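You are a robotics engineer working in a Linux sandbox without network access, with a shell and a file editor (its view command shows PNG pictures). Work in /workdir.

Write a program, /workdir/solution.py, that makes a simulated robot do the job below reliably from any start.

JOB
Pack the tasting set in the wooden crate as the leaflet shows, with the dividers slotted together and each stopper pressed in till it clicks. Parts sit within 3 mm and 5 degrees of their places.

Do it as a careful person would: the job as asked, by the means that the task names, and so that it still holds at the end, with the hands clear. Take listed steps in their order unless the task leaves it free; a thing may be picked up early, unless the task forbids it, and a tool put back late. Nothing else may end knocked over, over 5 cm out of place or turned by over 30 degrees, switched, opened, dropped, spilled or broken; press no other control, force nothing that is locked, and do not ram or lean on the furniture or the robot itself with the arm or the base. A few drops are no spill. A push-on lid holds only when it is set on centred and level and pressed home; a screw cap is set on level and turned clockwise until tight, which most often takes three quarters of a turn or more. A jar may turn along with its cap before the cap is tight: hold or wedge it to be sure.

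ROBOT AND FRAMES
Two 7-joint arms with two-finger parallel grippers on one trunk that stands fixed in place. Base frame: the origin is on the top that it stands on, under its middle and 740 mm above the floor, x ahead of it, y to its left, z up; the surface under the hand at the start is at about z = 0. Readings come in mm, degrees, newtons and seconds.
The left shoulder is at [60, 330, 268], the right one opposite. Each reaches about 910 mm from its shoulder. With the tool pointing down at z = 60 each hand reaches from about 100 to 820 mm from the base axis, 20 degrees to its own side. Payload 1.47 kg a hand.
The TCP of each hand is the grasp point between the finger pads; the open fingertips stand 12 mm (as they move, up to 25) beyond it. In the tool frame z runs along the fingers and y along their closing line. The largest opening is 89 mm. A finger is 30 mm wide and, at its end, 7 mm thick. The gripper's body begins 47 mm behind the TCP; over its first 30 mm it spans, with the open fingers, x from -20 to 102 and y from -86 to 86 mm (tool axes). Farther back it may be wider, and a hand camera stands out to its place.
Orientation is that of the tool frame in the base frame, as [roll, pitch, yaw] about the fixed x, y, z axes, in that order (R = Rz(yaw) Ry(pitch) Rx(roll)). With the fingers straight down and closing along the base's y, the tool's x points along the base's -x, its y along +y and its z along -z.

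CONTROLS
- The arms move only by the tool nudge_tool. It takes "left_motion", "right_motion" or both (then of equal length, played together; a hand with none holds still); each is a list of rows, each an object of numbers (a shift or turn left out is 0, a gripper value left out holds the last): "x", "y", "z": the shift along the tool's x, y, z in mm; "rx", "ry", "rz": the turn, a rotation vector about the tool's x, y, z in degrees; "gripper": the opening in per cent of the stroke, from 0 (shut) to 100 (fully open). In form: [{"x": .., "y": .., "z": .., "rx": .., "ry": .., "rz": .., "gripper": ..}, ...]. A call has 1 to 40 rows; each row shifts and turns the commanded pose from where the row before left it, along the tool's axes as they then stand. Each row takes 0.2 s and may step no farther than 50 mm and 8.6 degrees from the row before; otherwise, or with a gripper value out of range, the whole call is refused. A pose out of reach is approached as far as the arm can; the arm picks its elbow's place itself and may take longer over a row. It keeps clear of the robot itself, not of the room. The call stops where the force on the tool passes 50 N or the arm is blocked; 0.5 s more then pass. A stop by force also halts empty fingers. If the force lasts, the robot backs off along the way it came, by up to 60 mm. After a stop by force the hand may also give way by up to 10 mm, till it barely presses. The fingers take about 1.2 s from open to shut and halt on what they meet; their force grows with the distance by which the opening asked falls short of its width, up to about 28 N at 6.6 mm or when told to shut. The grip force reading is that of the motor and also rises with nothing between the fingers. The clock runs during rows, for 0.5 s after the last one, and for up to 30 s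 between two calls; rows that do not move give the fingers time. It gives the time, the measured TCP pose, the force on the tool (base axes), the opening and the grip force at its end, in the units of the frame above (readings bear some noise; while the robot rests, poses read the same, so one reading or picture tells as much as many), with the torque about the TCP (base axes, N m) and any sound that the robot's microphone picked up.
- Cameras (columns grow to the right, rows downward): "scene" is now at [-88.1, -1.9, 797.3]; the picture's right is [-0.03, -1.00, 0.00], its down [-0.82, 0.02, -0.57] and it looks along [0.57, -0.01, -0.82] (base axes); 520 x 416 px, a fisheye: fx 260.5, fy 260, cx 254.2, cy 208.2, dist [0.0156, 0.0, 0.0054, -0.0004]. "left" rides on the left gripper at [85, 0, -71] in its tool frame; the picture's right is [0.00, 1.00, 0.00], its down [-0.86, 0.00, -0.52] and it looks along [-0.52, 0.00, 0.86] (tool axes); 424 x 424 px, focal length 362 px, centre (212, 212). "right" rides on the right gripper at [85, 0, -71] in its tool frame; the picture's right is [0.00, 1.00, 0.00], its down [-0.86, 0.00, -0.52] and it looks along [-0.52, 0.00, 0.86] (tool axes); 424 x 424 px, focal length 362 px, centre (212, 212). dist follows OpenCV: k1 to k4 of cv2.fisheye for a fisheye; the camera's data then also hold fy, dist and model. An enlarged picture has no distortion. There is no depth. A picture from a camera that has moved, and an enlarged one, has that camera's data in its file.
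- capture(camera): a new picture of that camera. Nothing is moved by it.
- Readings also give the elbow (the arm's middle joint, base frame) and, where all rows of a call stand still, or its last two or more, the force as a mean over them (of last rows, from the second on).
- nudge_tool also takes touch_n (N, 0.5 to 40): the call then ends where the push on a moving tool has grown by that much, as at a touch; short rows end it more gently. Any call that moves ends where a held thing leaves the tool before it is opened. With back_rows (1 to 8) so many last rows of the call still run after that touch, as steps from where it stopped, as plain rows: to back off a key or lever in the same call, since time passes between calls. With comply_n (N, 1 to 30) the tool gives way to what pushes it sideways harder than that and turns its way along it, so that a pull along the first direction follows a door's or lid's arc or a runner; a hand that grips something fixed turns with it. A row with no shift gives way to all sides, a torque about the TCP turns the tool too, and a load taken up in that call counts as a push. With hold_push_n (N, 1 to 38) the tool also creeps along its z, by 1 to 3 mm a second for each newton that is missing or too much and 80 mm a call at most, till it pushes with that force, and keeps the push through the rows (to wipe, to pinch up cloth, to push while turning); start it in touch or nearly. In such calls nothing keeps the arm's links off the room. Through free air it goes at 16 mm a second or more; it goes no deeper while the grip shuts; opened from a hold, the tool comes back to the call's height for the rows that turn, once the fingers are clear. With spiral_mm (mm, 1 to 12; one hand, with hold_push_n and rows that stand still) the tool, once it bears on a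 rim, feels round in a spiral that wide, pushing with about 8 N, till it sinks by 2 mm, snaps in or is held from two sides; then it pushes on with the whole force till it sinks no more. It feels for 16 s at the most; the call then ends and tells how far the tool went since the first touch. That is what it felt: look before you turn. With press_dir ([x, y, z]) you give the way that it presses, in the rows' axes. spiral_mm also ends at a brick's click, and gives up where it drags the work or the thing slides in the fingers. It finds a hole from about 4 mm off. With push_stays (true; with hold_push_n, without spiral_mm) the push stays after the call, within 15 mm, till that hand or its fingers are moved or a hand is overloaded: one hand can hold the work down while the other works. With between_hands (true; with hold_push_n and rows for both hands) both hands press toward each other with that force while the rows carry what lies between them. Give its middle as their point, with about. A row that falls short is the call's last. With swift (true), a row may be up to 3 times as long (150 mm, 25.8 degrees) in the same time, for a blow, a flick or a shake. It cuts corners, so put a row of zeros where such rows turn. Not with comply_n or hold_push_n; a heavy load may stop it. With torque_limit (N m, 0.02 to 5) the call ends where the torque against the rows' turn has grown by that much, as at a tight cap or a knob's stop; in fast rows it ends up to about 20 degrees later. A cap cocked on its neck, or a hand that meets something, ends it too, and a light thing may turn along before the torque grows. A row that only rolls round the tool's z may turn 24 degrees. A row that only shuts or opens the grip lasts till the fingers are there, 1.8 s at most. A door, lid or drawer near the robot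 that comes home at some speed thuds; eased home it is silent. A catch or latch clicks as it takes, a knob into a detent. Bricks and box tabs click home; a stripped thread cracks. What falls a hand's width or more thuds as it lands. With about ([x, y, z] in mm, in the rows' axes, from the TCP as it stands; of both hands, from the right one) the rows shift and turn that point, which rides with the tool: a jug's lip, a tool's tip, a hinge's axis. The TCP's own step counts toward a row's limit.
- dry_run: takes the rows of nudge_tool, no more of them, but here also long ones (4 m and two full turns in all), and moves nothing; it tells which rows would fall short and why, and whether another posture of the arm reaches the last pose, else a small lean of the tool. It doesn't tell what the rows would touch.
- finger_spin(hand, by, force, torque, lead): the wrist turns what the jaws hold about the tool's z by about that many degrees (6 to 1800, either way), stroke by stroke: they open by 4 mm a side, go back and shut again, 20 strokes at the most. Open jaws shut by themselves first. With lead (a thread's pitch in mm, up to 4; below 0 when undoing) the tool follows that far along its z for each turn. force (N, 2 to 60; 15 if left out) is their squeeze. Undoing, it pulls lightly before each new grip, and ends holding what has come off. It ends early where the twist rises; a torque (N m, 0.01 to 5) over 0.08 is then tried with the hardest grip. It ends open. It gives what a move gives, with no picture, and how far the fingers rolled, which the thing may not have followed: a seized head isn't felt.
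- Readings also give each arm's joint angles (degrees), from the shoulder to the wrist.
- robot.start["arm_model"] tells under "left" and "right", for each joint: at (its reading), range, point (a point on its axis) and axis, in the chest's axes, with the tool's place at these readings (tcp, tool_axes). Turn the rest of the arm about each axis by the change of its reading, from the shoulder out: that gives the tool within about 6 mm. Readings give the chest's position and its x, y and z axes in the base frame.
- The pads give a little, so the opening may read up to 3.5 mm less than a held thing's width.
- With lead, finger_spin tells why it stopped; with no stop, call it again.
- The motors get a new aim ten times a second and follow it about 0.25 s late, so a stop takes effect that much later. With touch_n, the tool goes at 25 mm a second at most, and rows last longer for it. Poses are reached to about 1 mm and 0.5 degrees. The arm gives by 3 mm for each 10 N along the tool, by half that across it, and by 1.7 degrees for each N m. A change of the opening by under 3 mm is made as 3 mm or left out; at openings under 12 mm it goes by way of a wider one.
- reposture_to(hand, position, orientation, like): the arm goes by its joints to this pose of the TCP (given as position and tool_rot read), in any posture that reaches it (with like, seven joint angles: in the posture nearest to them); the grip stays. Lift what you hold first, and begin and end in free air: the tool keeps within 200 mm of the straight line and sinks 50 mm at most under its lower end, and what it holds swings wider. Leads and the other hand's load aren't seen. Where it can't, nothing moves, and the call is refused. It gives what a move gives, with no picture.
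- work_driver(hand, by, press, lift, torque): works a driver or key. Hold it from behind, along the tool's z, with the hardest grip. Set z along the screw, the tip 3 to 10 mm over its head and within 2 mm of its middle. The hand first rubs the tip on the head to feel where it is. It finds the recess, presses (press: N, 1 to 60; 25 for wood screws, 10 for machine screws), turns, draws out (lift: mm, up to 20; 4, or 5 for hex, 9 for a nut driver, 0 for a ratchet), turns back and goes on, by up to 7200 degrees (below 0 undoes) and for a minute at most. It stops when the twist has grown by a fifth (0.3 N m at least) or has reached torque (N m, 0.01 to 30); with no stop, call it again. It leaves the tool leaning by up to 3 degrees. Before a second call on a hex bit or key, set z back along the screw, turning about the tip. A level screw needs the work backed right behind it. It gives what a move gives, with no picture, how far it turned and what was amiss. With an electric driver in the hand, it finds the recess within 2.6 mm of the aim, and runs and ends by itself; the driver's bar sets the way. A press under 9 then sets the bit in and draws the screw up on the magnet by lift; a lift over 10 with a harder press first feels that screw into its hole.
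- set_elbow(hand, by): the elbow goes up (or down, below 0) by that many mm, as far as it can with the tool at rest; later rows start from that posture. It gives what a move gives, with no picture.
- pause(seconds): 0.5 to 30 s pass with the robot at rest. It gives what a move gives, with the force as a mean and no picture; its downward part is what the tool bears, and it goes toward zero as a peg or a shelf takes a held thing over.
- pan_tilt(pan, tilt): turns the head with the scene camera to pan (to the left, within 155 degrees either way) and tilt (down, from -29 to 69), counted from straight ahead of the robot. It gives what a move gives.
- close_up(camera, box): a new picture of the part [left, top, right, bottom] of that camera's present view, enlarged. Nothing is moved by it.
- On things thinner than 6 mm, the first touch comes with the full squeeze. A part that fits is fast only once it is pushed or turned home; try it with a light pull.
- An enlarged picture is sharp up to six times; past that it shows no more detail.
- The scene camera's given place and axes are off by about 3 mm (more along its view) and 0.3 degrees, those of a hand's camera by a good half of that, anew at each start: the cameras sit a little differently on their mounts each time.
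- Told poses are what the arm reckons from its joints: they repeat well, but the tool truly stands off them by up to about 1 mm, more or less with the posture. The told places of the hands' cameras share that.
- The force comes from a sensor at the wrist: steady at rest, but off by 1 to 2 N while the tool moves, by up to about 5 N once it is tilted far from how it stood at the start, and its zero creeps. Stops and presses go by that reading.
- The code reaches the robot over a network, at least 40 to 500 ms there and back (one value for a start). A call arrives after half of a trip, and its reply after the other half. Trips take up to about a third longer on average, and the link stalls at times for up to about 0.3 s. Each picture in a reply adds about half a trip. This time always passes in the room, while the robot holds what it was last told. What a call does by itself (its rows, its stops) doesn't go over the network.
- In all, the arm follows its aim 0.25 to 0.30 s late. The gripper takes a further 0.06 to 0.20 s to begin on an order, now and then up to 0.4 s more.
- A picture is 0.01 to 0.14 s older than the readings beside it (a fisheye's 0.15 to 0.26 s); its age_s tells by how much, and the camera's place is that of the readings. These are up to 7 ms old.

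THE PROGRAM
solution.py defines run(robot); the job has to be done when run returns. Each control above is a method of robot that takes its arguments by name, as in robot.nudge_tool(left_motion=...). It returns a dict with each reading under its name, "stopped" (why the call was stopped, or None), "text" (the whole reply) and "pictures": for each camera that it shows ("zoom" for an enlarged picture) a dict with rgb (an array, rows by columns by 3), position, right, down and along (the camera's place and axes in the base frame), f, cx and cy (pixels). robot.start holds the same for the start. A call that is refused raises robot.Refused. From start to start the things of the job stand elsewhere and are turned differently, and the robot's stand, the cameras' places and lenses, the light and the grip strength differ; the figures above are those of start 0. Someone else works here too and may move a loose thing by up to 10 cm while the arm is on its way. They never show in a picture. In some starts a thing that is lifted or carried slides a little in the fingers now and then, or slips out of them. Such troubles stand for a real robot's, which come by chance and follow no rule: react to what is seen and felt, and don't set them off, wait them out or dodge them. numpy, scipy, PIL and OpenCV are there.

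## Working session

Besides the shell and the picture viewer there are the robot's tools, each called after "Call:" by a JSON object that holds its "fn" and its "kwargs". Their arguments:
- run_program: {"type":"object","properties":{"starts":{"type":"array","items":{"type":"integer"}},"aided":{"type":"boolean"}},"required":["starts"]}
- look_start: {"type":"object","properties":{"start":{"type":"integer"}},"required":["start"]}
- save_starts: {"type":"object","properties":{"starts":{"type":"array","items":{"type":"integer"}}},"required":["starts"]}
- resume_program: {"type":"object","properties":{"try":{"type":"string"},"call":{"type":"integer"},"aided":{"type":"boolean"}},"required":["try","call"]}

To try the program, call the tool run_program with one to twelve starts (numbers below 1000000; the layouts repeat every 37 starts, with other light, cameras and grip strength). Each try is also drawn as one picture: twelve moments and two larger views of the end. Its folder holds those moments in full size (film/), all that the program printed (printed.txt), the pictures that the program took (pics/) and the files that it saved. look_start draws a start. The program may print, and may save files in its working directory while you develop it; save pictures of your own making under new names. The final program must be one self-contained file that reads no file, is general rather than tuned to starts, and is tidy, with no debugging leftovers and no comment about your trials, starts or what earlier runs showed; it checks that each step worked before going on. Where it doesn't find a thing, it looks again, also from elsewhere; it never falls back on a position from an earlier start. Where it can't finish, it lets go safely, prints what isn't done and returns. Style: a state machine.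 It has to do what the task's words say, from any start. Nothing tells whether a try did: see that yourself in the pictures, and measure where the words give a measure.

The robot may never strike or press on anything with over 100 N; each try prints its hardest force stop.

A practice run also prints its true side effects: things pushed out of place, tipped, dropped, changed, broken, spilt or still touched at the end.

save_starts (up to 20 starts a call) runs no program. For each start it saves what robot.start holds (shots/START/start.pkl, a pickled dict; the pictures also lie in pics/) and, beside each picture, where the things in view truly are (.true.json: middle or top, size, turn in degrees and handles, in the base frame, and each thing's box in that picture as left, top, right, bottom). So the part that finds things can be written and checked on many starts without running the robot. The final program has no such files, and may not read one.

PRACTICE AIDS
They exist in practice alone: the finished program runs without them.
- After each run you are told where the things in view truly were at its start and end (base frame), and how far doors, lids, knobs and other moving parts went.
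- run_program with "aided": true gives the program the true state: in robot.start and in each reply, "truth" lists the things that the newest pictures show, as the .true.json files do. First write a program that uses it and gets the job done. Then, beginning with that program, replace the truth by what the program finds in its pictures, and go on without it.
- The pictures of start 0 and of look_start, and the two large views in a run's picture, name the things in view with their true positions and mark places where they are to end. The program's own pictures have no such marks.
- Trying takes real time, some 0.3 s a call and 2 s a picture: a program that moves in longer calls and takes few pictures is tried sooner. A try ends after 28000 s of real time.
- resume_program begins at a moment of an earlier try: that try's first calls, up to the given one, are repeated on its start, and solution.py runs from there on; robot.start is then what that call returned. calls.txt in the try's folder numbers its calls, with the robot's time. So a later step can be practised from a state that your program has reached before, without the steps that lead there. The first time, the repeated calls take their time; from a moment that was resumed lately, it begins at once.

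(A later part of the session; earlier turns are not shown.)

```bash
cd /workdir && cat src/e_solids.py && cat tmp/g1.py tmp/g2.py
```

```text
# ---------------------------------------------------------------- glasses, bottles and stoppers

class Shape:
    """A solid of revolution. Heights count from its middle; its outline runs from the foot to the top."""

    def __init__(self, name, outline, rings, spacing, stances, cork=0.0, rim=0.0):
        self.name, self.stances = name, stances      # the middle's height and the axis's rise as it may rest
        self.rim = rim                               # the width of the rim round its mouth
        outline = np.array(outline, float)
        self.half = outline[-1, 0] / 2
        self.outline = outline - [self.half, 0]
        self.radius, self.coloured_from = outline[:, 1].max(), cork - self.half - 0.1
        closed = np.vstack([(-self.half, 0), self.outline, (self.half, 0)])
        faces = unit(np.diff(closed, axis=0) * [1, -1])[:, ::-1]     # outward normals, as (axial, radial)
        bands = [(a + (b - a) * (i + 0.5) / n, face, dist(a, b) / n) for a, b, face in zip(closed, closed[1:], faces)
                 for n in [max(1, round(dist(a, b) / spacing))] for i in range(n)]
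        skin = [(*self.ring(h, r, angle), *self.ring(*face, angle), 2 * math.pi * r * width / count)
                for k, ((h, r), face, width) in enumerate(bands) for count in [max(3, round(6.3 * r / spacing))]
                for angle in 2 * math.pi * (np.arange(count) + k / 2) / count]
        self.skin = np.array(skin)                   # point, normal, area
        self.coloured = self.skin[:, 2] > self.coloured_from
        self.flanks = np.array([(a + (b - a) * t).tolist() + [*face, dist(a, b) / n]
                                for a, b, face in zip(closed, closed[1:], faces) if face[1] > 0.5
                                for n in [max(1, round(2 * dist(a, b) / spacing))] for t in (np.arange(n) + 0.5) / n])
        self.corners = [(*closed[i], faces[i - 1], faces[i], weight) for i, weight in rings]

    @staticmethod
    def ring(height, radius, angle):
        return radius * math.cos(angle), radius * math.sin(angle), height

    def radius_at(self, height):
        return np.interp(height, *self.outline.T)

    def distance(self, height, radius):
        """Roughly how far points lie outside it."""
        side = radius - self.radius_at(height)
        for h, r in self.outline:
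            side = np.minimum(side, np.hypot(radius - r, height - h))
        end = np.abs(height) - self.half
        return np.hypot(side.clip(0), end.clip(0)) + np.maximum(side, end).clip(None, 0)


UP = math.pi / 2
CORK_LENGTH = 13.0
GOOD_FIT = 0.45      # the edge score of a solid that is surely there
SEEN_FIT = 0.34      # and of one that is seen where it was expected
GLASS = Shape("glass", [(0, 18), (60, 22)], [(1, 0.6), (2, 1.5)], 10, [(30, UP), (20, rad(3.8)), (30, -UP)], rim=1.9)
BOTTLE = Shape("bottle", [(0, 22), (56, 22), (65, 18.5), (75, 10), (90, 10), (90.5, 11.5), (95, 11.5)],
               [(1, 0.7), (7, 2.0)], 11, [(47.5, UP), (22, 0.0)], rim=3.4)
STOPPER = Shape("stopper", [(0, 7), (CORK_LENGTH, 7), (CORK_LENGTH + 0.01, 12), (22.8, 12), (24, 10.8)],
                [(3, 1.0), (4, 1.5), (5, 1.5)], 4, [(12, UP), (12, 0.0), (11, rad(21)), (12, -UP)], CORK_LENGTH)


def frames(axes):
    """Rotation matrices whose z axes are these."""
    x = unit(np.cross(axes, [0.61, 0.79, 0.03]))
    return np.stack([x, np.cross(axes, x), axes], -1)


@dataclass(eq=False)
class Solid:
    shape: Shape
    colour: str
    p: np.ndarray        # its middle
    axis: np.ndarray     # from its foot to its top
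    fit: float = 0.0     # how well it lay on the edges in the pictures

    def __str__(self):
        return self.shape.name if self.shape is STOPPER else f"{self.colour} {self.shape.name}"

    def moved(self, pose):
        return replace(self, p=pose.out(self.p), axis=pose.R @ self.axis)

    def along(self, height):
        return self.p + np.multiply.outer(height, self.axis)

    def skin(self):
        return Pose(self.p, frames(self.axis)).out(self.shape.skin[:, :3])

    def frames(self, reference):
        """The frames in which it looks the same; the first has its y axis level, or along the reference."""
        side = unit(np.cross(Z, self.axis)) if abs(self.axis[2]) < 0.9 else unit(reference - (reference @ self.axis) * self.axis)
        return np.column_stack([np.cross(side, self.axis), side, self.axis]) @ about_z(np.radians(np.arange(0, 360, 15)))

    def distance(self, points):
        height = (points - self.p) @ self.axis
        return self.shape.distance(height, np.linalg.norm(points - self.along(height), axis=-1))

    @property
    def tilt(self):
        return math.acos(np.clip(self.axis[2], -1, 1))

    @property
    def lowest(self):
        h, r = self.shape.outline.T
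        return float((self.p[2] + h * self.axis[2] - r * math.sin(self.tilt)).min())

    def silhouette(self, view, grow=0.0):
        """Its outline's filling, as a picture."""
        image = np.zeros(view.free.shape, np.uint8)
        frame, around = Pose(self.p, frames(self.axis)), heading(np.linspace(0, 2 * math.pi, 20))
        rings = [view.project(frame.out((r + grow) * around + h * (1 + grow / self.shape.half) * Z))
                 for h, r in self.shape.outline]
        if view.pose.into(self.p)[2] > 50:
            for pair in zip(rings, rings[1:]):
                cv2.fillConvexPoly(image, cv2.convexHull(np.vstack(pair).clip(-3000, 3000).astype(np.int32)), 1)
        return image > 0


def hidden_below(ground, p):
    """For solids with their middles at these places: the height below which the crate hides them."""
    return np.where(ground(p) == FLOOR, RIM, -10.0)


def facing_skin(view, shape, p, axes, floor):
    """For a batch of poses: pixels of the skin, and how much of the silhouette each one stands for."""
    R = frames(axes)
    towards = unit(view.pose.p - p)[:, None] @ R
    points = shape.skin[:, :3] @ R.swapaxes(-1, -2) + p[:, None]
    areas = shape.skin[:, 6] * dot(shape.skin[:, 3:6], towards).clip(0) * (points[..., 2] > np.reshape(floor, (-1, 1)))
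    for step in (3, 8, 14) if shape is STOPPER else ():
        x, y, z = np.moveaxis(shape.skin[:, :3] + step * towards, -1, 0)
        areas *= (np.abs(z) > shape.half) | (np.hypot(x, y) > shape.radius_at(z) - 0.1)
    return view.project(points), areas


def outline_edges(eye, shape, p, axes, whole_rim=False):
    """For a batch of poses: points, outward normals and lengths of the edges that show from the eye."""
    offset = eye - p
    height = dot(offset, axes)[:, None]
    near = unit(offset - height * axes + 1e-6)
    away = dot(offset, near)[:, None]
    side = np.cross(axes, near)

    def place(h, radial, cos, sin):
        return h[..., None] * axes[:, None] + radial[..., None] * (cos[..., None] * near[:, None] + sin[..., None] * side[:, None])
    parts = []
    h, r, axial, radial, length = shape.flanks.T
    cos = (r - (height - h) * axial / radial) / np.maximum(away, 1e-6)
    length = length * ramp(np.abs(cos), 1, 0.8) * (away / np.hypot(away, height)) ** (4 if shape is GLASS else 2)
    length = length * (h > shape.coloured_from)
    cos = cos.clip(-1, 1)
    for sin in (np.sqrt(1 - cos ** 2), -np.sqrt(1 - cos ** 2)):
        parts.append((place(h, r, cos, sin), place(axial, radial, cos, sin), length))
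    angle = np.linspace(0, 2 * math.pi, 24, endpoint=False)[None]
    cos, sin = np.cos(angle), np.sin(angle)
    for h, r, below, above, weight in shape.corners:
        front = [ramp((axial * (height - h) + radial * (away * cos - r)) / np.hypot(away, height), -0.05, 0.05)
                 for axial, radial in (below, above)]
        point = place(np.array(h), np.array(r), cos, sin)
        normal = unit(np.cross(place(np.array(0.0), np.array(1.0), -sin, cos), offset[:, None] - point))
        normal *= np.sign(dot(normal, place(*np.array(below + above), cos, sin)))[..., None]
        parts.append((point, normal, weight * r * 0.26 * np.abs(front[0] - front[1])))
        if shape.rim and h > 0:
            outward = normal * np.sign(dot(normal, place(np.array(0.0), np.array(1.0), cos, sin)))[..., None]
            steep = weight * r * 0.26 * ramp(height / np.hypot(away, height), *((0.35, 0.7) if whole_rim else (0.75, 0.95)))
            parts.append((point, outward, steep * front[0] * front[1]))
            if whole_rim:
                parts.append((place(np.array(h), np.array(r - shape.rim), cos, sin), -outward, 0.6 * steep * np.ones_like(cos)))
    points, normals, lengths = (np.concatenate(part, 1) for part in zip(*parts))
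    return points + p[:, None], normals, lengths


def edge_score(views, solid, p, axes, mm, floor, plain):
    """How well outlines at these poses lie on edges, above the floor; close views count most.

    Edges of the solid's colour tell what it is. Plain edges of any colour, which make up that part of the score, tell
    more exactly where it is: glass is clear at its edges, and it glints.
    """
    total = weight = 1e-6
    for view in views:
        points, normals, lengths = outline_edges(view.pose.p, solid.shape, p, axes, floor > 0)
        blur, reach = reach_for(view, solid.p, mm)
        lengths = lengths * (points[..., 2] > floor) / max(view.pixel_size(solid.p), 0.3)
        step = view.steps(view.colour(blur), points, normals, reach)
        total = total + (lengths * (plain * strength(step) + (1 - plain) * soft(step @ TINTS[solid.colour], 0.15))).sum(1)
        weight = weight + lengths[0] @ (0.2 + 0.8 * view.sees(points[0]))
    return total / weight


def area_score(views, images, shape, p, axes, ground):
    """The sum of the images (a channel for colour, one for cork) over the silhouettes, in square mm."""
    total, floor = 0, hidden_below(ground, p)
    for view, image in zip(views, images):
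        pixels, areas = facing_skin(view, shape, p, axes, floor)
        values = view.read(image, pixels)
        values = np.where(shape.coloured, values[..., 0], values[..., 1])
        clear = 1 if shape is STOPPER else 1.5 * areas / shape.skin[:, 6]      # glass seen at a slant shows no colour
        total = total + (areas * np.where(values < 0, clear * values, values)).sum(1)
    return total


def showing(view, solid, floor=-10.0):
    """The part of its silhouette that is in view, and the part of that which has its colour."""
    pixels, areas = facing_skin(view, solid.shape, solid.p[None], solid.axis[None], floor)
    areas = areas * solid.shape.coloured
    seen = areas * view.read(view.free, pixels)
    return seen.sum() / max(areas.sum(), 1e-6), (seen * view.read(view.mask(solid.colour), pixels)).sum() / max(seen.sum(), 1e-6)


def fit_solid(views, solid, shift, swing, sizes=(2.0, 0.7), floor=-10.0, pivot=None, samples=20):
    """Fit a solid to its edges. It may shift by about each row of shift and swing by about each row of swing."""
    views = [view for view in views if showing(view, solid, floor)[0] > 0.25]
    shift, swing = np.reshape(shift, (-1, 3)), np.reshape(swing, (-1, 3))
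    pivot = solid.p if pivot is None else pivot

    def poses(rows):
        R = turn(rows[:, len(shift):] @ swing)
        return pivot + R @ (solid.p - pivot) + rows[:, :len(shift)] @ shift, R @ solid.axis
    if not views:
        return solid, 0.0
    row = np.zeros(len(shift) + len(swing))
    for k, mm in enumerate(sizes):
        def score(rows):
            return edge_score(views, solid, *poses(rows), mm, floor, 0.85 if mm < 1.6 else 0.5) - 0.004 * (rows ** 2).sum(1)
        row, _ = maximise(score, row, np.full(len(row), 0.4 ** k), 4 + len(row) // 2, (20 if k else samples) + 8 * len(row))
    p, axis = poses(row[None])
    coloured, plain = (edge_score(views, solid, p, axis, sizes[-1], floor, part)[0] for part in (0.4, 0.85))
    on_wood = floor > 0 or solid.colour == "orange"      # there, colour tells little
    return replace(solid, p=p[0], axis=axis[0]), float(max(coloured, on_wood * (plain - 0.12)))


def settle(views, solid, ground, spread=3.0):
    """Fit a solid that rests on something. One that stands is set squarely on the ground, unless it plainly leans."""
    square, square_value, floor = None, -1.0, hidden_below(ground, solid.p)
    if abs(solid.axis[2]) > math.cos(rad(7)):
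        square, _ = fit_solid(views, solid, spread * np.eye(3)[:2], [], (2.0,), floor)
        square = replace(square, p=np.append(square.p[:2], ground(square.p[None])[0] + solid.shape.half),
                         axis=np.sign(solid.axis[2]) * Z)
        square, square_value = fit_solid(views, square, 1.5 * np.eye(3)[:2], [], (1.2, 0.7), floor)
        feet = square.p + 1.5 * solid.shape.radius * heading(np.arange(8) * math.pi / 4)
        if np.ptp(ground(feet)) < 1 and square_value > GOOD_FIT:
            return square, square_value
    free, value = fit_solid(views, solid, spread * np.diag([1, 1, 0.7]), rad(7) * frames(solid.axis).T[:2], floor=floor)
    return (square, square_value) if square_value > 0.87 * value else (free, value)


def track(views, solid, ground):
    """Fit a solid that rests as before, but may have shifted and turned a little."""
    swing = [rad(6) * Z] if abs(solid.axis[2]) < 0.99 else []
    return fit_solid(views, solid, 3 * np.eye(3)[:2], swing, (3.0, 1.5, 0.7), hidden_below(ground, solid.p))


def resting(rows, stance, ground):
    """Middles and axes for rows of x, y and yaw."""
    height, rise = stance
    return (np.column_stack([rows[:, :2], ground(rows, rise == UP) + height]),
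            math.cos(rise) * heading(rows[:, 2]) + math.sin(rise) * Z)


class Finder:
    """Finds solids one by one, each time the one that explains most of the coloured pixels still left."""

    def __init__(self, views, ground, region):
        self.views, self.ground, self.region = views, ground, region
        self.left = [view.free.copy() for view in views]
        self.known = []

    def explain(self, solid, margin=1.5):
        self.known.append(solid)
        for view, left in zip(self.views, self.left):
            left[solid.silhouette(view, margin)] = 0

    def evidence(self, colour):
        images = []
        for view, left in zip(self.views, self.left):
            own = view.mask(colour)
            other = sum(view.mask(name) for name in COLOURS if name != colour) + 0.6 * view.mask("yellow")
            other = other.clip(0, 1) * (colour in COLOURS)
            cork = (view.mask("cork") - 0.35) * (1 - own) - own if colour == "brown" else own
            images.append(left[..., None] * np.dstack([own - 0.7 * (1 - own) * (1 - other), cork]))
        return images

    def seeds(self, images, shape):
        """The places where most views agree on the colour."""
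        step = shape.radius / 4
        low, high = self.region
        grid = np.stack(np.meshgrid(np.arange(low[0], high[0], step), np.arange(low[1], high[1], step), [0.0]), -1)[:, :, 0]
        grid[..., 2] = self.ground(grid.reshape(-1, 3)).reshape(grid.shape[:2]) + shape.radius + 2
        doubt = 0.15 if shape is STOPPER else 0.7
        votes = sum(view.at(image, grid)[..., 0].clip(-doubt) for view, image in zip(self.views, images))
        votes = cv2.GaussianBlur(votes, (0, 0), 2)
        peaks = (votes == cv2.dilate(votes, np.ones((9, 9)))) & (votes > 0.1)
        return grid[peaks][np.argsort(-votes[peaks])]

    def guesses(self, views, images, shape, colour, seed):
        """The best pose of each stance near a seed, with its score."""
        found = []
        for stance in shape.stances:
            def score(rows):
                return area_score(views, images, shape, *resting(rows, stance, self.ground), self.ground)
            lying = abs(stance[1]) < UP
            starts = np.array([(*seed[:2], yaw) for yaw in np.arange(16 if lying else 1) * math.pi / 8])
            start = starts[score(starts).argmax()]
            for flip in (0, math.pi) if lying else (0,):
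                row, value = maximise(score, start + [0, 0, flip], [0.3 * shape.half] * 2 + [0.25], 5, 30)
                p, axis = resting(row[None], stance, self.ground)
                if all(other.distance(p)[0] > 0.5 * shape.radius for other in self.known):
                    found.append((value, Solid(shape, colour, p[0], axis[0])))
        return found

    def next(self, shapes, colour):
        """The best solid of these shapes and this colour, if there is one."""
        evidence = self.evidence(colour)
        for seed in self.seeds(evidence, shapes[0])[:4]:
            near = seed + 30 * heading(np.arange(4) * UP)
            chosen = [i for i, view in enumerate(self.views) if view.sees(near).any() or view.sees(seed[None]).any()]
            views, images = [self.views[i] for i in chosen], [evidence[i] for i in chosen]
            options = [option for shape in shapes for option in self.guesses(views, images, shape, colour, seed)]
            options.sort(key=lambda option: -option[0])
            top, fits = options[0][0] if options else 0.0, []
            for area, guess in options[:4]:
                if area > 0.6 * max(top, guess.shape.radius ** 2):
                    solid, solid.fit = settle(views, guess, self.ground)
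                    area = area_score(views, images, solid.shape, solid.p[None], solid.axis[None], self.ground)[0]
                    doubt = (solid.shape is GLASS) * (0.25 if solid.axis[2] < -0.5 else 0.1)    # it fits inside a bottle
                    fits.append((solid.fit + area / top - doubt, solid))
            if fits:
                return max(fits, key=lambda fit: fit[0])[1]
        return None
import sys,os
exec(open('/workdir/replay.py').read())
run=sys.argv[1]; out=[]
os.makedirs('/workdir/tmp/w_'+run,exist_ok=True); os.chdir('/workdir/tmp/w_'+run)
fake=Fake(run); rec=Rec(fake); job=Job(rec); instrument(rec,job)
sg=job.sight_grasp; look=job.eyes.look; last=[None]
def lk(*a,**k):
    last[0]=look(*a,**k); return last[0]
job.eyes.look=lk
def g(view):
    gr=job.grasp; tool=job.arms.tool(job.hand); i=fake.i
    sg(view)
    if isinstance(gr.thing,Solid):
        v=last[0] if gr.thing.shape is STOPPER else view
        name=str(gr.thing).replace('glass','shot glass'); x=gr.thing.moved(tool)
        c=[t for t in rec.truth or [] if t['name']==name and dist(t['centre'],x.p)<25]
        out.append(dict(i=i,view=dict(rgb=v.rgb,cast=v.cast,p=v.pose.p,R=v.pose.R,f=v.f,centre=v.centre,free=v.free.astype(np.uint8)),shape=gr.thing.shape.name,colour=gr.thing.colour,p=gr.thing.p,axis=gr.thing.axis,width=gr.width,tool=(tool.p,tool.R),after=(job.grasp.thing.p,job.grasp.thing.axis),truth=c[0] if c else None,plan=(job.plan.grasp.thing.p,job.plan.grasp.thing.axis),gap=job.arms.gap(job.hand)))
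job.sight_grasp=g
try: job.run()
except Stop as e: print('stopped',e,fake.i)
pickle.dump(out,open('/workdir/tmp/inhand_%s.pkl'%run,'wb')); print(run,len(out),fake.i,len(fake.calls))
import sys,os,pickle
exec(open('/workdir/dev.py').read())
def mk(v):
    x=View(dict(rgb=v['rgb'],position=v['p'],right=v['R'][:,0],down=v['R'][:,1],along=v['R'][:,2],f=v['f'],cx=v['centre'][0],cy=v['centre'][1]),v['cast']); x.free=v['free'].astype(np.float32); return x
SH={'glass':GLASS,'bottle':BOTTLE,'stopper':STOPPER}
D=[(f[-7:-4],d) for f in sorted(glob.glob('/workdir/tmp/inhand_*.pkl')) for d in pickle.load(open(f,'rb'))]
if __name__=='__main__':
  for run,d in D:
    tool=Pose(*d['tool']); solid=Solid(SH[d['shape']],d['colour'],d['p'],d['axis']).moved(tool); views=[mk(d['view'])]
    x,y,z=tool.R.T; pads=tool.out((tip_reach(d['width'])-8)*Z)
    top=fit_solid(views,solid,0.6*tool.R.T,rad(1)*y)[1]; s='%s %d %s %s top %.2f'%(run,d['i'],d['colour'],d['shape'],top); t=d['truth']
    show=top<0.3
    if t: e=dist(t['centre'],solid.p); s+=' (err %.1f tilt %s/%.0f)'%(e,t.get('tilt'),np.degrees(solid.tilt)); show|=e>3.5
    for shift,swing,lead in ((5*unit(y[2]*y-Z),[],0.1),([2*x,2*z],rad(10)*y,0.15)):
        seen,value=fit_solid(views,solid,shift,swing,(4.0,2.0,0.7),pivot=pads); ch=dist(seen.along(-seen.shape.half),solid.along(-solid.shape.half))
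        s+=' | %.2f ch %.1f'%(value,ch)+(' err %.1f tilt %.0f'%(dist(t['centre'],seen.p),np.degrees(seen.tilt)) if t else '')
        show|=value>top+0.07 and ch>2.5
    if show: print(s)
  print(len(D))
```

```bash
cd /workdir && ls tmp/inhand_* && ls runs | grep 037 && (for r in 037_start142 037_start126 037_start138 037_start146; do SRC=/workdir/tmp/src_e28 timeout 550 python3 tmp/g1.py $r > tmp/g1_$r.txt 2>&1; done &) ; (for r in 037_start112 037_start117 037_start118 037_start119; do SRC=/workdir/tmp/src_e28 timeout 550 python3 tmp/g1.py $r > tmp/g1_$r.txt 2>&1; done &) ; cat src/g_world.py; cat src/b_view.py
```

```text
tmp/inhand_035_start101.pkl
tmp/inhand_035_start102.pkl
tmp/inhand_035_start103.pkl
tmp/inhand_035_start104.pkl
tmp/inhand_035_start105.pkl
tmp/inhand_035_start107.pkl
tmp/inhand_035_start109.pkl
tmp/inhand_035_start95.pkl
037_start112
037_start117
037_start118
037_start119
037_start126
037_start138
037_start142
037_start146


# ---------------------------------------------------------------- the table as a whole

def place(shape, colour, column):
    """Where a solid is to end, in the crate's frame."""
    x, y = (column - 1.5) * PITCH, (COLOURS.index(colour) - 1) * PITCH
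    return Solid(shape, colour, np.array([x, y, CRATE_FLOOR + shape.half]), Z)


def stopper_on(bottle, pressed=False):
    """A stopper in the bottle's mouth; it stands a little proud till it is pressed in."""
    return Solid(STOPPER, "brown", bottle.along(BOTTLE.half + STOPPER.half - CORK_LENGTH + (not pressed)), bottle.axis)


BOTTLE_PLACES = [place(BOTTLE, colour, 0) for colour in COLOURS]
GLASS_PLACES = [place(GLASS, colour, column) for colour in COLOURS for column in (1, 2, 3)]
TABLE = ((-60, -620), (690, 420))
WALL_X = 700.0
AMPLE = 15.0        # more room than this makes no difference


def block_distance(pose, half, height, points):
    return box_distance(pose.into(points), np.append(half, height))


def rod_distance(a, b, radius, points):
    a, b = np.array(a, float), np.array(b, float)
    part = ((points - a) @ (b - a) / dist(a, b) ** 2).clip(0, 1)
    return np.linalg.norm(points - a - part[..., None] * (b - a), axis=-1) - radius


def post_distance(x, y, radius, height, points):
    side, top = np.hypot(points[..., 0] - x, points[..., 1] - y) - radius, points[..., 2] - height
    return np.hypot(side.clip(0), top.clip(0)) + np.maximum(side, top).clip(None, 0)


def find_cloth(views):
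    """Points that fill the yellow cloth: those that no view shows as anything else."""
    grid = np.stack(np.meshgrid(np.arange(0, 700, 6.0), np.arange(-760, -150, 6.0), np.arange(3, 64, 6.0)), -1).reshape(-1, 3)
    yellow = other = 0
    for view in views:
        cloth = cv2.morphologyEx(view.mask("yellow"), cv2.MORPH_CLOSE, np.ones((9, 9)))
        glass = sum(view.mask(name) for name in COLOURS)
        yellow = yellow + view.at(cloth * view.free, grid)
        other = other + view.at((1 - cloth - glass).clip(0) * view.free, grid)
    return grid[(yellow > 1.5) & (other < 0.5)]


class World:
    """What is known of the things on the table."""

    def __init__(self):
        self.mat = self.crate = self.stand = self.rack = self.leaflet = flat_pose(5000, 0, 0, 0)    # not seen yet
        self.cloth = None
        self.other_arm = None                       # as balls, while both arms are over the table
        self.dividers, self.loose = [], []          # dividers and solids still to be packed
        self.seated = []                            # the filled ones of DIVIDER_SEATS
        self.packed = {}                            # place: the solid in it, in the crate's frame
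        self.corked, self.pressed = set(), set()    # places of bottles

    def contents(self):
        solids = {place: solid.moved(self.crate) for place, solid in self.packed.items()}
        return [*solids.values()] + [stopper_on(solids[place]) for place in solids if place in self.corked]

    def unseen(self):
        """The shapes and colours of the solids that are neither packed nor known to lie about."""
        wanted = Counter([(place.shape, place.colour) for place in BOTTLE_PLACES + GLASS_PLACES if place not in self.packed]
                         + [(STOPPER, "brown")] * (len(BOTTLE_PLACES) - len(self.corked)))
        return wanted - Counter((solid.shape, solid.colour) for solid in self.loose)

    def free_seats(self):
        return [seat for seat in DIVIDER_SEATS if seat not in self.seated]

    def missing_lengths(self):
        """Of the dividers that are neither seated nor known to stand or lie about."""
        return [*(Counter(seat.length for seat in self.free_seats()) - Counter(other.length for other in self.dividers)).elements()]

    def hide_known_edges(self, views, but=None):
        """Hide in views what might pass for part of a fallen divider: other dividers, and the crate's rim and grid."""
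        (a, b), (c, d) = CRATE_INSIDE - 2, CRATE_HALF + 2
        rim = [box_points(xs, ys, (CRATE_HEIGHT, CRATE_HEIGHT), 300) for side in (1, -1)
               for xs, ys in (((side * a, side * c), (-d, d)), ((-c, c), (side * b, side * d)))]
        skins = [seat.skin(3.0) for seat in self.seated]
        grid = [skin[edge] for skin in skins for edge in (skin[:, 2] > CRATE_HEIGHT - 5, skin[:, 2] < CRATE_FLOOR)]
        grid += [seat.pose.out(box_points((x - 5, x + 5), (-2, 2), (20, DIVIDER_HEIGHT), 300))
                 for seat in self.seated if seat.length == LONG for x in (-PITCH, 0, PITCH)]
        hulls = [*map(self.crate.out, rim + grid)] + [other.skin(4.0 * other.fallen) for other in self.dividers if other is not but]
        for view, hull in product(views, hulls):
            view.hide(hull)
        return views

    def places_for(self, solid):
        """The free places for a solid, the nearest first; a stopper's are those of the open bottles."""
        if solid.shape is STOPPER:
            return [place for place in reversed(BOTTLE_PLACES) if place in self.packed and place not in self.corked]
        free = [place for place in BOTTLE_PLACES + GLASS_PLACES
                if place not in self.packed and (place.shape, place.colour) == (solid.shape, solid.colour)]
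        return sorted(free, key=lambda place: dist(self.crate.out(place.p), solid.p) > PITCH / 2)

    def ground(self, points, upright=True):
        """The height of what a thing would rest on at these places; only upright ones go into holes and cells."""
        flat = points * [1, 1, 0]

        def on(pose, half):
            return (np.abs(pose.into(flat)[..., :2]) < half).all(-1)
        in_hole = np.linalg.norm(flat[..., None, :2] - stand_holes(self.stand)[:, :2], axis=-1).min(-1) < 13
        return np.select([in_hole & upright, on(self.stand, STAND_HALF), on(self.crate, CRATE_INSIDE), on(self.mat, MAT_HALF)],
                         [MAT_TOP + STAND_HEIGHT - CORK_LENGTH + 1, MAT_TOP + STAND_HEIGHT, FLOOR if upright else RIM - 1, MAT_TOP], 0.0)

    def wood_distance(self, points):
        """From the crate and the stand. Once its cells are complete, the crate counts as a block."""
        crate = block_distance(self.crate, CRATE_HALF, CRATE_HEIGHT, points)
        if self.free_seats() and (inside := crate < AMPLE).any():
            local = self.crate.into(points[inside])
            hollow = box_distance(local - (CRATE_FLOOR + 100) * Z, np.append(CRATE_INSIDE, 100))
            crate[inside] = np.minimum.reduce([np.maximum(crate[inside], -hollow)] + [seat.distance(local) for seat in self.seated])
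        return np.minimum(crate, block_distance(self.stand, STAND_HALF, STAND_HEIGHT, points))

    def rack_distance(self, points):
        return box_distance(np.abs(self.rack.into(points)) - RAIL_OFFSET * X, np.append(RAIL_HALF, RAIL_HEIGHT))

    def firm_distance(self, points):
        return np.minimum.reduce([points[..., 2], block_distance(self.mat, MAT_HALF, MAT_TOP, points), self.wood_distance(points)])

    def support_distance(self, points):
        """From all that a fallen divider may rest on."""
        return np.minimum.reduce([self.firm_distance(points), self.rack_distance(points)] + [other.distance(points) for other in self.dividers])

    def room(self, centres, radii, without=None, enough=AMPLE):
        """How far balls are from everything but the table, the mat, the crate and the stand."""
        x, y, z = np.moveaxis(self.leaflet.into(centres), -1, 0)
        leaflet = np.maximum.reduce([np.abs(x) - LEAFLET_HALF_WIDTH - 3, z * LEAFLET_UP[1] - y * LEAFLET_UP[2] - 3,
                                     y - 190, z - LEAFLET_LENGTH * LEAFLET_UP[2] - 5])
        room = np.minimum.reduce(
            [leaflet, WALL_X - centres[..., 0], self.rack_distance(centres),
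             post_distance(0, 0, 53, 57, centres), box_distance(centres - [0, 0, 104], np.array([80, 30, 12])),
             rod_distance((-20, 0, 60), (-130, 0, 750), 33, centres)]
            + [post_distance(*shoulder(hand)[:2], *size, centres) for hand in SIDE for size in ((68, 18), (64, 330))]) - radii
        if self.other_arm is not None:
            for *centre, radius in self.other_arm:
                room = np.minimum(room, np.linalg.norm(centres - centre, axis=-1) - radii - radius)
        radii = np.broadcast_to(radii, room.shape)
        low = centres[..., 2] - radii < 130 + enough
        points, sizes, nearest = centres[low], radii[low], room[low]
        for thing in self.dividers + self.loose + self.contents():
            if without is None or dist(thing.p[:2], without.p[:2]) > 8:
                near = np.linalg.norm(points - thing.p, axis=-1) - sizes < enough + (125 if isinstance(thing, Divider) else 55)
                if near.any():
                    nearest[near] = np.minimum(nearest[near], thing.distance(points[near]) - sizes[near])
        if self.cloth is not None:
            near = box_distance(points - (self.cloth.mins + self.cloth.maxes) / 2, (self.cloth.maxes - self.cloth.mins) / 2) - sizes < enough
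            nearest[near] = np.minimum(nearest[near], self.cloth.query(points[near])[0] - sizes[near])
        room[low] = nearest
        return room.clip(None, enough)

    def clearance(self, centres, radii, without=None):
        """The least room of each set of balls. Flat, firm things are known well, so less room is needed there."""
        return np.minimum(4 * (self.firm_distance(centres) - radii - 1.2), self.room(centres, radii, without)).min(-1)

    def spots(self, without, count, shun=None):
        """Free, level places on which a thing can be set down, away from the one to shun."""
        grid = np.stack(np.meshgrid(np.arange(140, 620, 15.0), np.arange(-520, 420, 15.0), [0.0]), -1).reshape(-1, 3)
        grid[:, 2] = self.ground(grid)
        around = np.vstack([radius * heading(np.arange(24) * math.pi / 12) for radius in (25, 50)])
        level = np.ptp(self.ground(grid[:, None] + around), axis=1) < 1
        room = np.minimum(self.room(grid + 15 * Z, 0.0, without, 100.0), self.wood_distance(grid))
        merit = np.where(level & (room > 45), room - 0.1 * np.linalg.norm(grid - [330, -200, 0], axis=1), -np.inf)
        if shun is not None:
            merit[np.linalg.norm(grid - shun.p, axis=1) < 200] = -np.inf
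        spots = []
        while len(spots) < count and merit.max() > -np.inf:
            spots.append(grid[merit.argmax()])
            merit[np.linalg.norm(grid - spots[-1], axis=1) < 100] = -np.inf
        return spots

    def skyline(self):
        """A height that no loose thing reaches, wherever someone may have put it."""
        return max([RIM] + [MAT_TOP + 2 * solid.shape.half for solid in self.loose]) + 8

# ---------------------------------------------------------------- pictures

WOOD_HUE = np.array([0.22, -0.38])      # log(R/G) and log(B/G) of the table top in white light
COLOURS = ("orange", "green", "blue")   # the crate's rows, from the front
# How brightness and hue change wherever such a colour lies over any background.
TINTS = {"orange": (-0.15, 1.0, 0.0), "green": (-0.15, -0.9, -0.3), "blue": (-0.15, -0.5, 0.7), "brown": (-0.5, 0.6, 0.3)}


def ramp(value, low, high):
    return np.clip((value - low) / (high - low), 0, 1)


def log_colour(rgb, blur):
    """Channels: brightness, log(R/G), log(B/G)."""
    L = np.log(cv2.GaussianBlur(rgb.astype(np.float32), (0, 0), blur) + 6)
    return np.dstack([L.mean(2), L[..., 0] - L[..., 1], L[..., 2] - L[..., 1]])


def colour_cast(rgb):
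    """How far the table's colour in a picture is from its colour in white light."""
    hue = log_colour(rgb, 2.0)[..., 1:].reshape(-1, 2)
    centre = WOOD_HUE
    for reach in (0.22, 0.15, 0.1, 0.1):
        near = np.linalg.norm(hue - centre, axis=1) < reach
        if near.sum() > 500:
            centre = np.median(hue[near], axis=0)
    return centre - WOOD_HUE


class View:
    """A picture with its camera; maps of it are worked out when they are needed, and kept for a while."""

    def __init__(self, picture, cast=(0.0, 0.0)):
        self.rgb, self.cast = picture["rgb"], np.float32(cast)
        self.pose = Pose(np.array(picture["position"], float),
                         np.column_stack([picture["right"], picture["down"], picture["along"]]))
        self.f, self.centre = picture["f"], np.array([picture["cx"], picture["cy"]], float)
        self.fisheye = picture["dist"] if picture.get("model") == "fisheye" else None
        self.free = np.ones(self.rgb.shape[:2], np.float32)    # 0 where the robot hides the view

    def project(self, points):
        q = self.pose.into(points)
        if self.fisheye is None:
            return self.centre + self.f * q[..., :2] / np.maximum(q[..., 2:], 1.0)
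        r = np.linalg.norm(q[..., :2], axis=-1, keepdims=True)
        angle = np.arctan2(r, q[..., 2:])
        angle = angle * (1 + sum(k * angle ** (2 * i + 2) for i, k in enumerate(self.fisheye)))
        return self.centre + self.f * angle * q[..., :2] / np.maximum(r, 1e-9)

    def on_level(self, pixels, z):
        """Where the rays of these pixels meet the height z."""
        q = (np.asarray(pixels, float) - self.centre) / self.f
        ray = np.concatenate([q, np.ones_like(q[..., :1])], -1) @ self.pose.R.T
        return self.pose.p + ray * (z - self.pose.p[2]) / np.minimum(ray[..., 2:], -1e-3)

    def pixel_size(self, point):
        return max(self.pose.into(point)[2], 1.0) / self.f

    @staticmethod
    def read(image, pixels, border=cv2.BORDER_CONSTANT):
        """The image's values at pixels (..., 2), interpolated."""
        flat = np.float32(pixels).reshape(-1, 2) - 0.5
        padded = np.pad(flat, ((0, -len(flat) % 1024), (0, 0))).reshape(-1, 1024, 2)
        values = cv2.remap(image, padded, None, cv2.INTER_LINEAR, borderMode=border)
        return values.reshape((-1,) + image.shape[2:])[:len(flat)].reshape(pixels.shape[:-1] + image.shape[2:])

    def at(self, image, points):
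        return self.read(image, self.project(points))

    @lru_cache(32)
    def colour(self, blur):
        return log_colour(self.rgb, blur) - np.float32([0, *self.cast])

    @lru_cache(20)
    def greyness(self, blur):
        _, red, blue = cv2.split(self.colour(0.8))
        return cv2.GaussianBlur(ramp(blue - red, -0.45, -0.28), (0, 0), blur)

    @lru_cache(64)
    def mask(self, name):
        """How much each pixel (0 to 1) looks like that material."""
        light, red, blue = cv2.split(self.colour(0.8))
        if name == "blue":
            return ramp(blue - 0.6 * red, 0.17, 0.37) * ramp(blue, 0.1, 0.2) * ramp(light, 3.0, 3.3)
        if name == "green":
            return ramp(np.minimum(-red - 0.6 * blue - 0.1, -2 * red + 0.05), 0.08, 0.3) * ramp(-blue, -0.05, 0.1)
        if name == "orange":
            return ramp(np.maximum(red + blue, red - 0.48), -0.08, 0.0) * ramp(red, 0.1, 0.2) * ramp(-blue, 0.05, 0.15)
        if name == "brown":
            around = cv2.resize(cv2.medianBlur(np.uint8(40 * light[::4, ::4]), 25), light.shape[::-1]) / np.float32(40)
            return (ramp(red + blue + 0.3 * np.clip(around - light - 0.2, 0, 0.7), -0.06, 0.01)
                    * ramp(red, 0.06, 0.13) * ramp(-red, -0.6, -0.5) * ramp(-blue, -0.05, 0.03))
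        if name == "cork":
            speckle = cv2.GaussianBlur(np.abs(log_colour(self.rgb, 0.5) - log_colour(self.rgb, 1.6))[..., 0], (0, 0), 1.5)
            return ramp(speckle - np.median(speckle), 0.005, 0.06)
        return ramp(-blue, 0.6, 0.75) * ramp(-red, -0.36, -0.28) * ramp(red, -0.02, 0.06)    # yellow

    def sees(self, points):
        return self.at(self.free, points)

    def hide(self, points):
        """Mark the convex hull of these points as hidden."""
        points = points[self.pose.into(points)[:, 2] > 15]
        if len(points) > 2:
            corners = np.clip(self.project(points), -3000, 3000).astype(np.int32)
            cv2.fillConvexPoly(self.free, cv2.convexHull(corners), 0.0)

    def steps(self, image, points, normals, reach):
        """The image's step, from outside to inside, across edges at points with outward normals."""
        here = self.project(points)
        across = reach * unit(self.project(points + 0.5 * normals) - here)
        step = (self.read(image, here - across, cv2.BORDER_REPLICATE)
                - self.read(image, here + across, cv2.BORDER_REPLICATE))
        seen = self.read(self.free, here)
        return step * (seen[..., None] if image.ndim == 3 else seen)


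def line(a, b, normal, spacing):
    """Rows of a point and its outward normal along an edge from a to b."""
    a, b = np.array(a, float), np.array(b, float)
    count = max(2, round(dist(a, b) / spacing))
    points = a + np.outer((np.arange(count) + 0.5) / count, b - a)
    return np.hstack([points, np.tile(np.array(normal, float), (count, 1))])


def mirrored(edges, axis):
    flip = np.ones(6)
    flip[[axis, axis + 3]] = -1
    return np.vstack([edges, edges * flip])


def placed(edges, p, R):
    """Edge points and normals for a batch of poses."""
    return edges[:, :3] @ R.swapaxes(-1, -2) + p[..., None, :], edges[:, 3:] @ R.swapaxes(-1, -2)


def soft(step, scale):
    """A step, levelled off so that a few strong edges don't outweigh the rest."""
    return step / (np.abs(step) + scale)


def strength(step, scale=0.25):
    """The levelled size of a colour step."""
    return soft(np.sqrt(step[..., 0] ** 2 + 4 * (step[..., 1] ** 2 + step[..., 2] ** 2)), scale)
```

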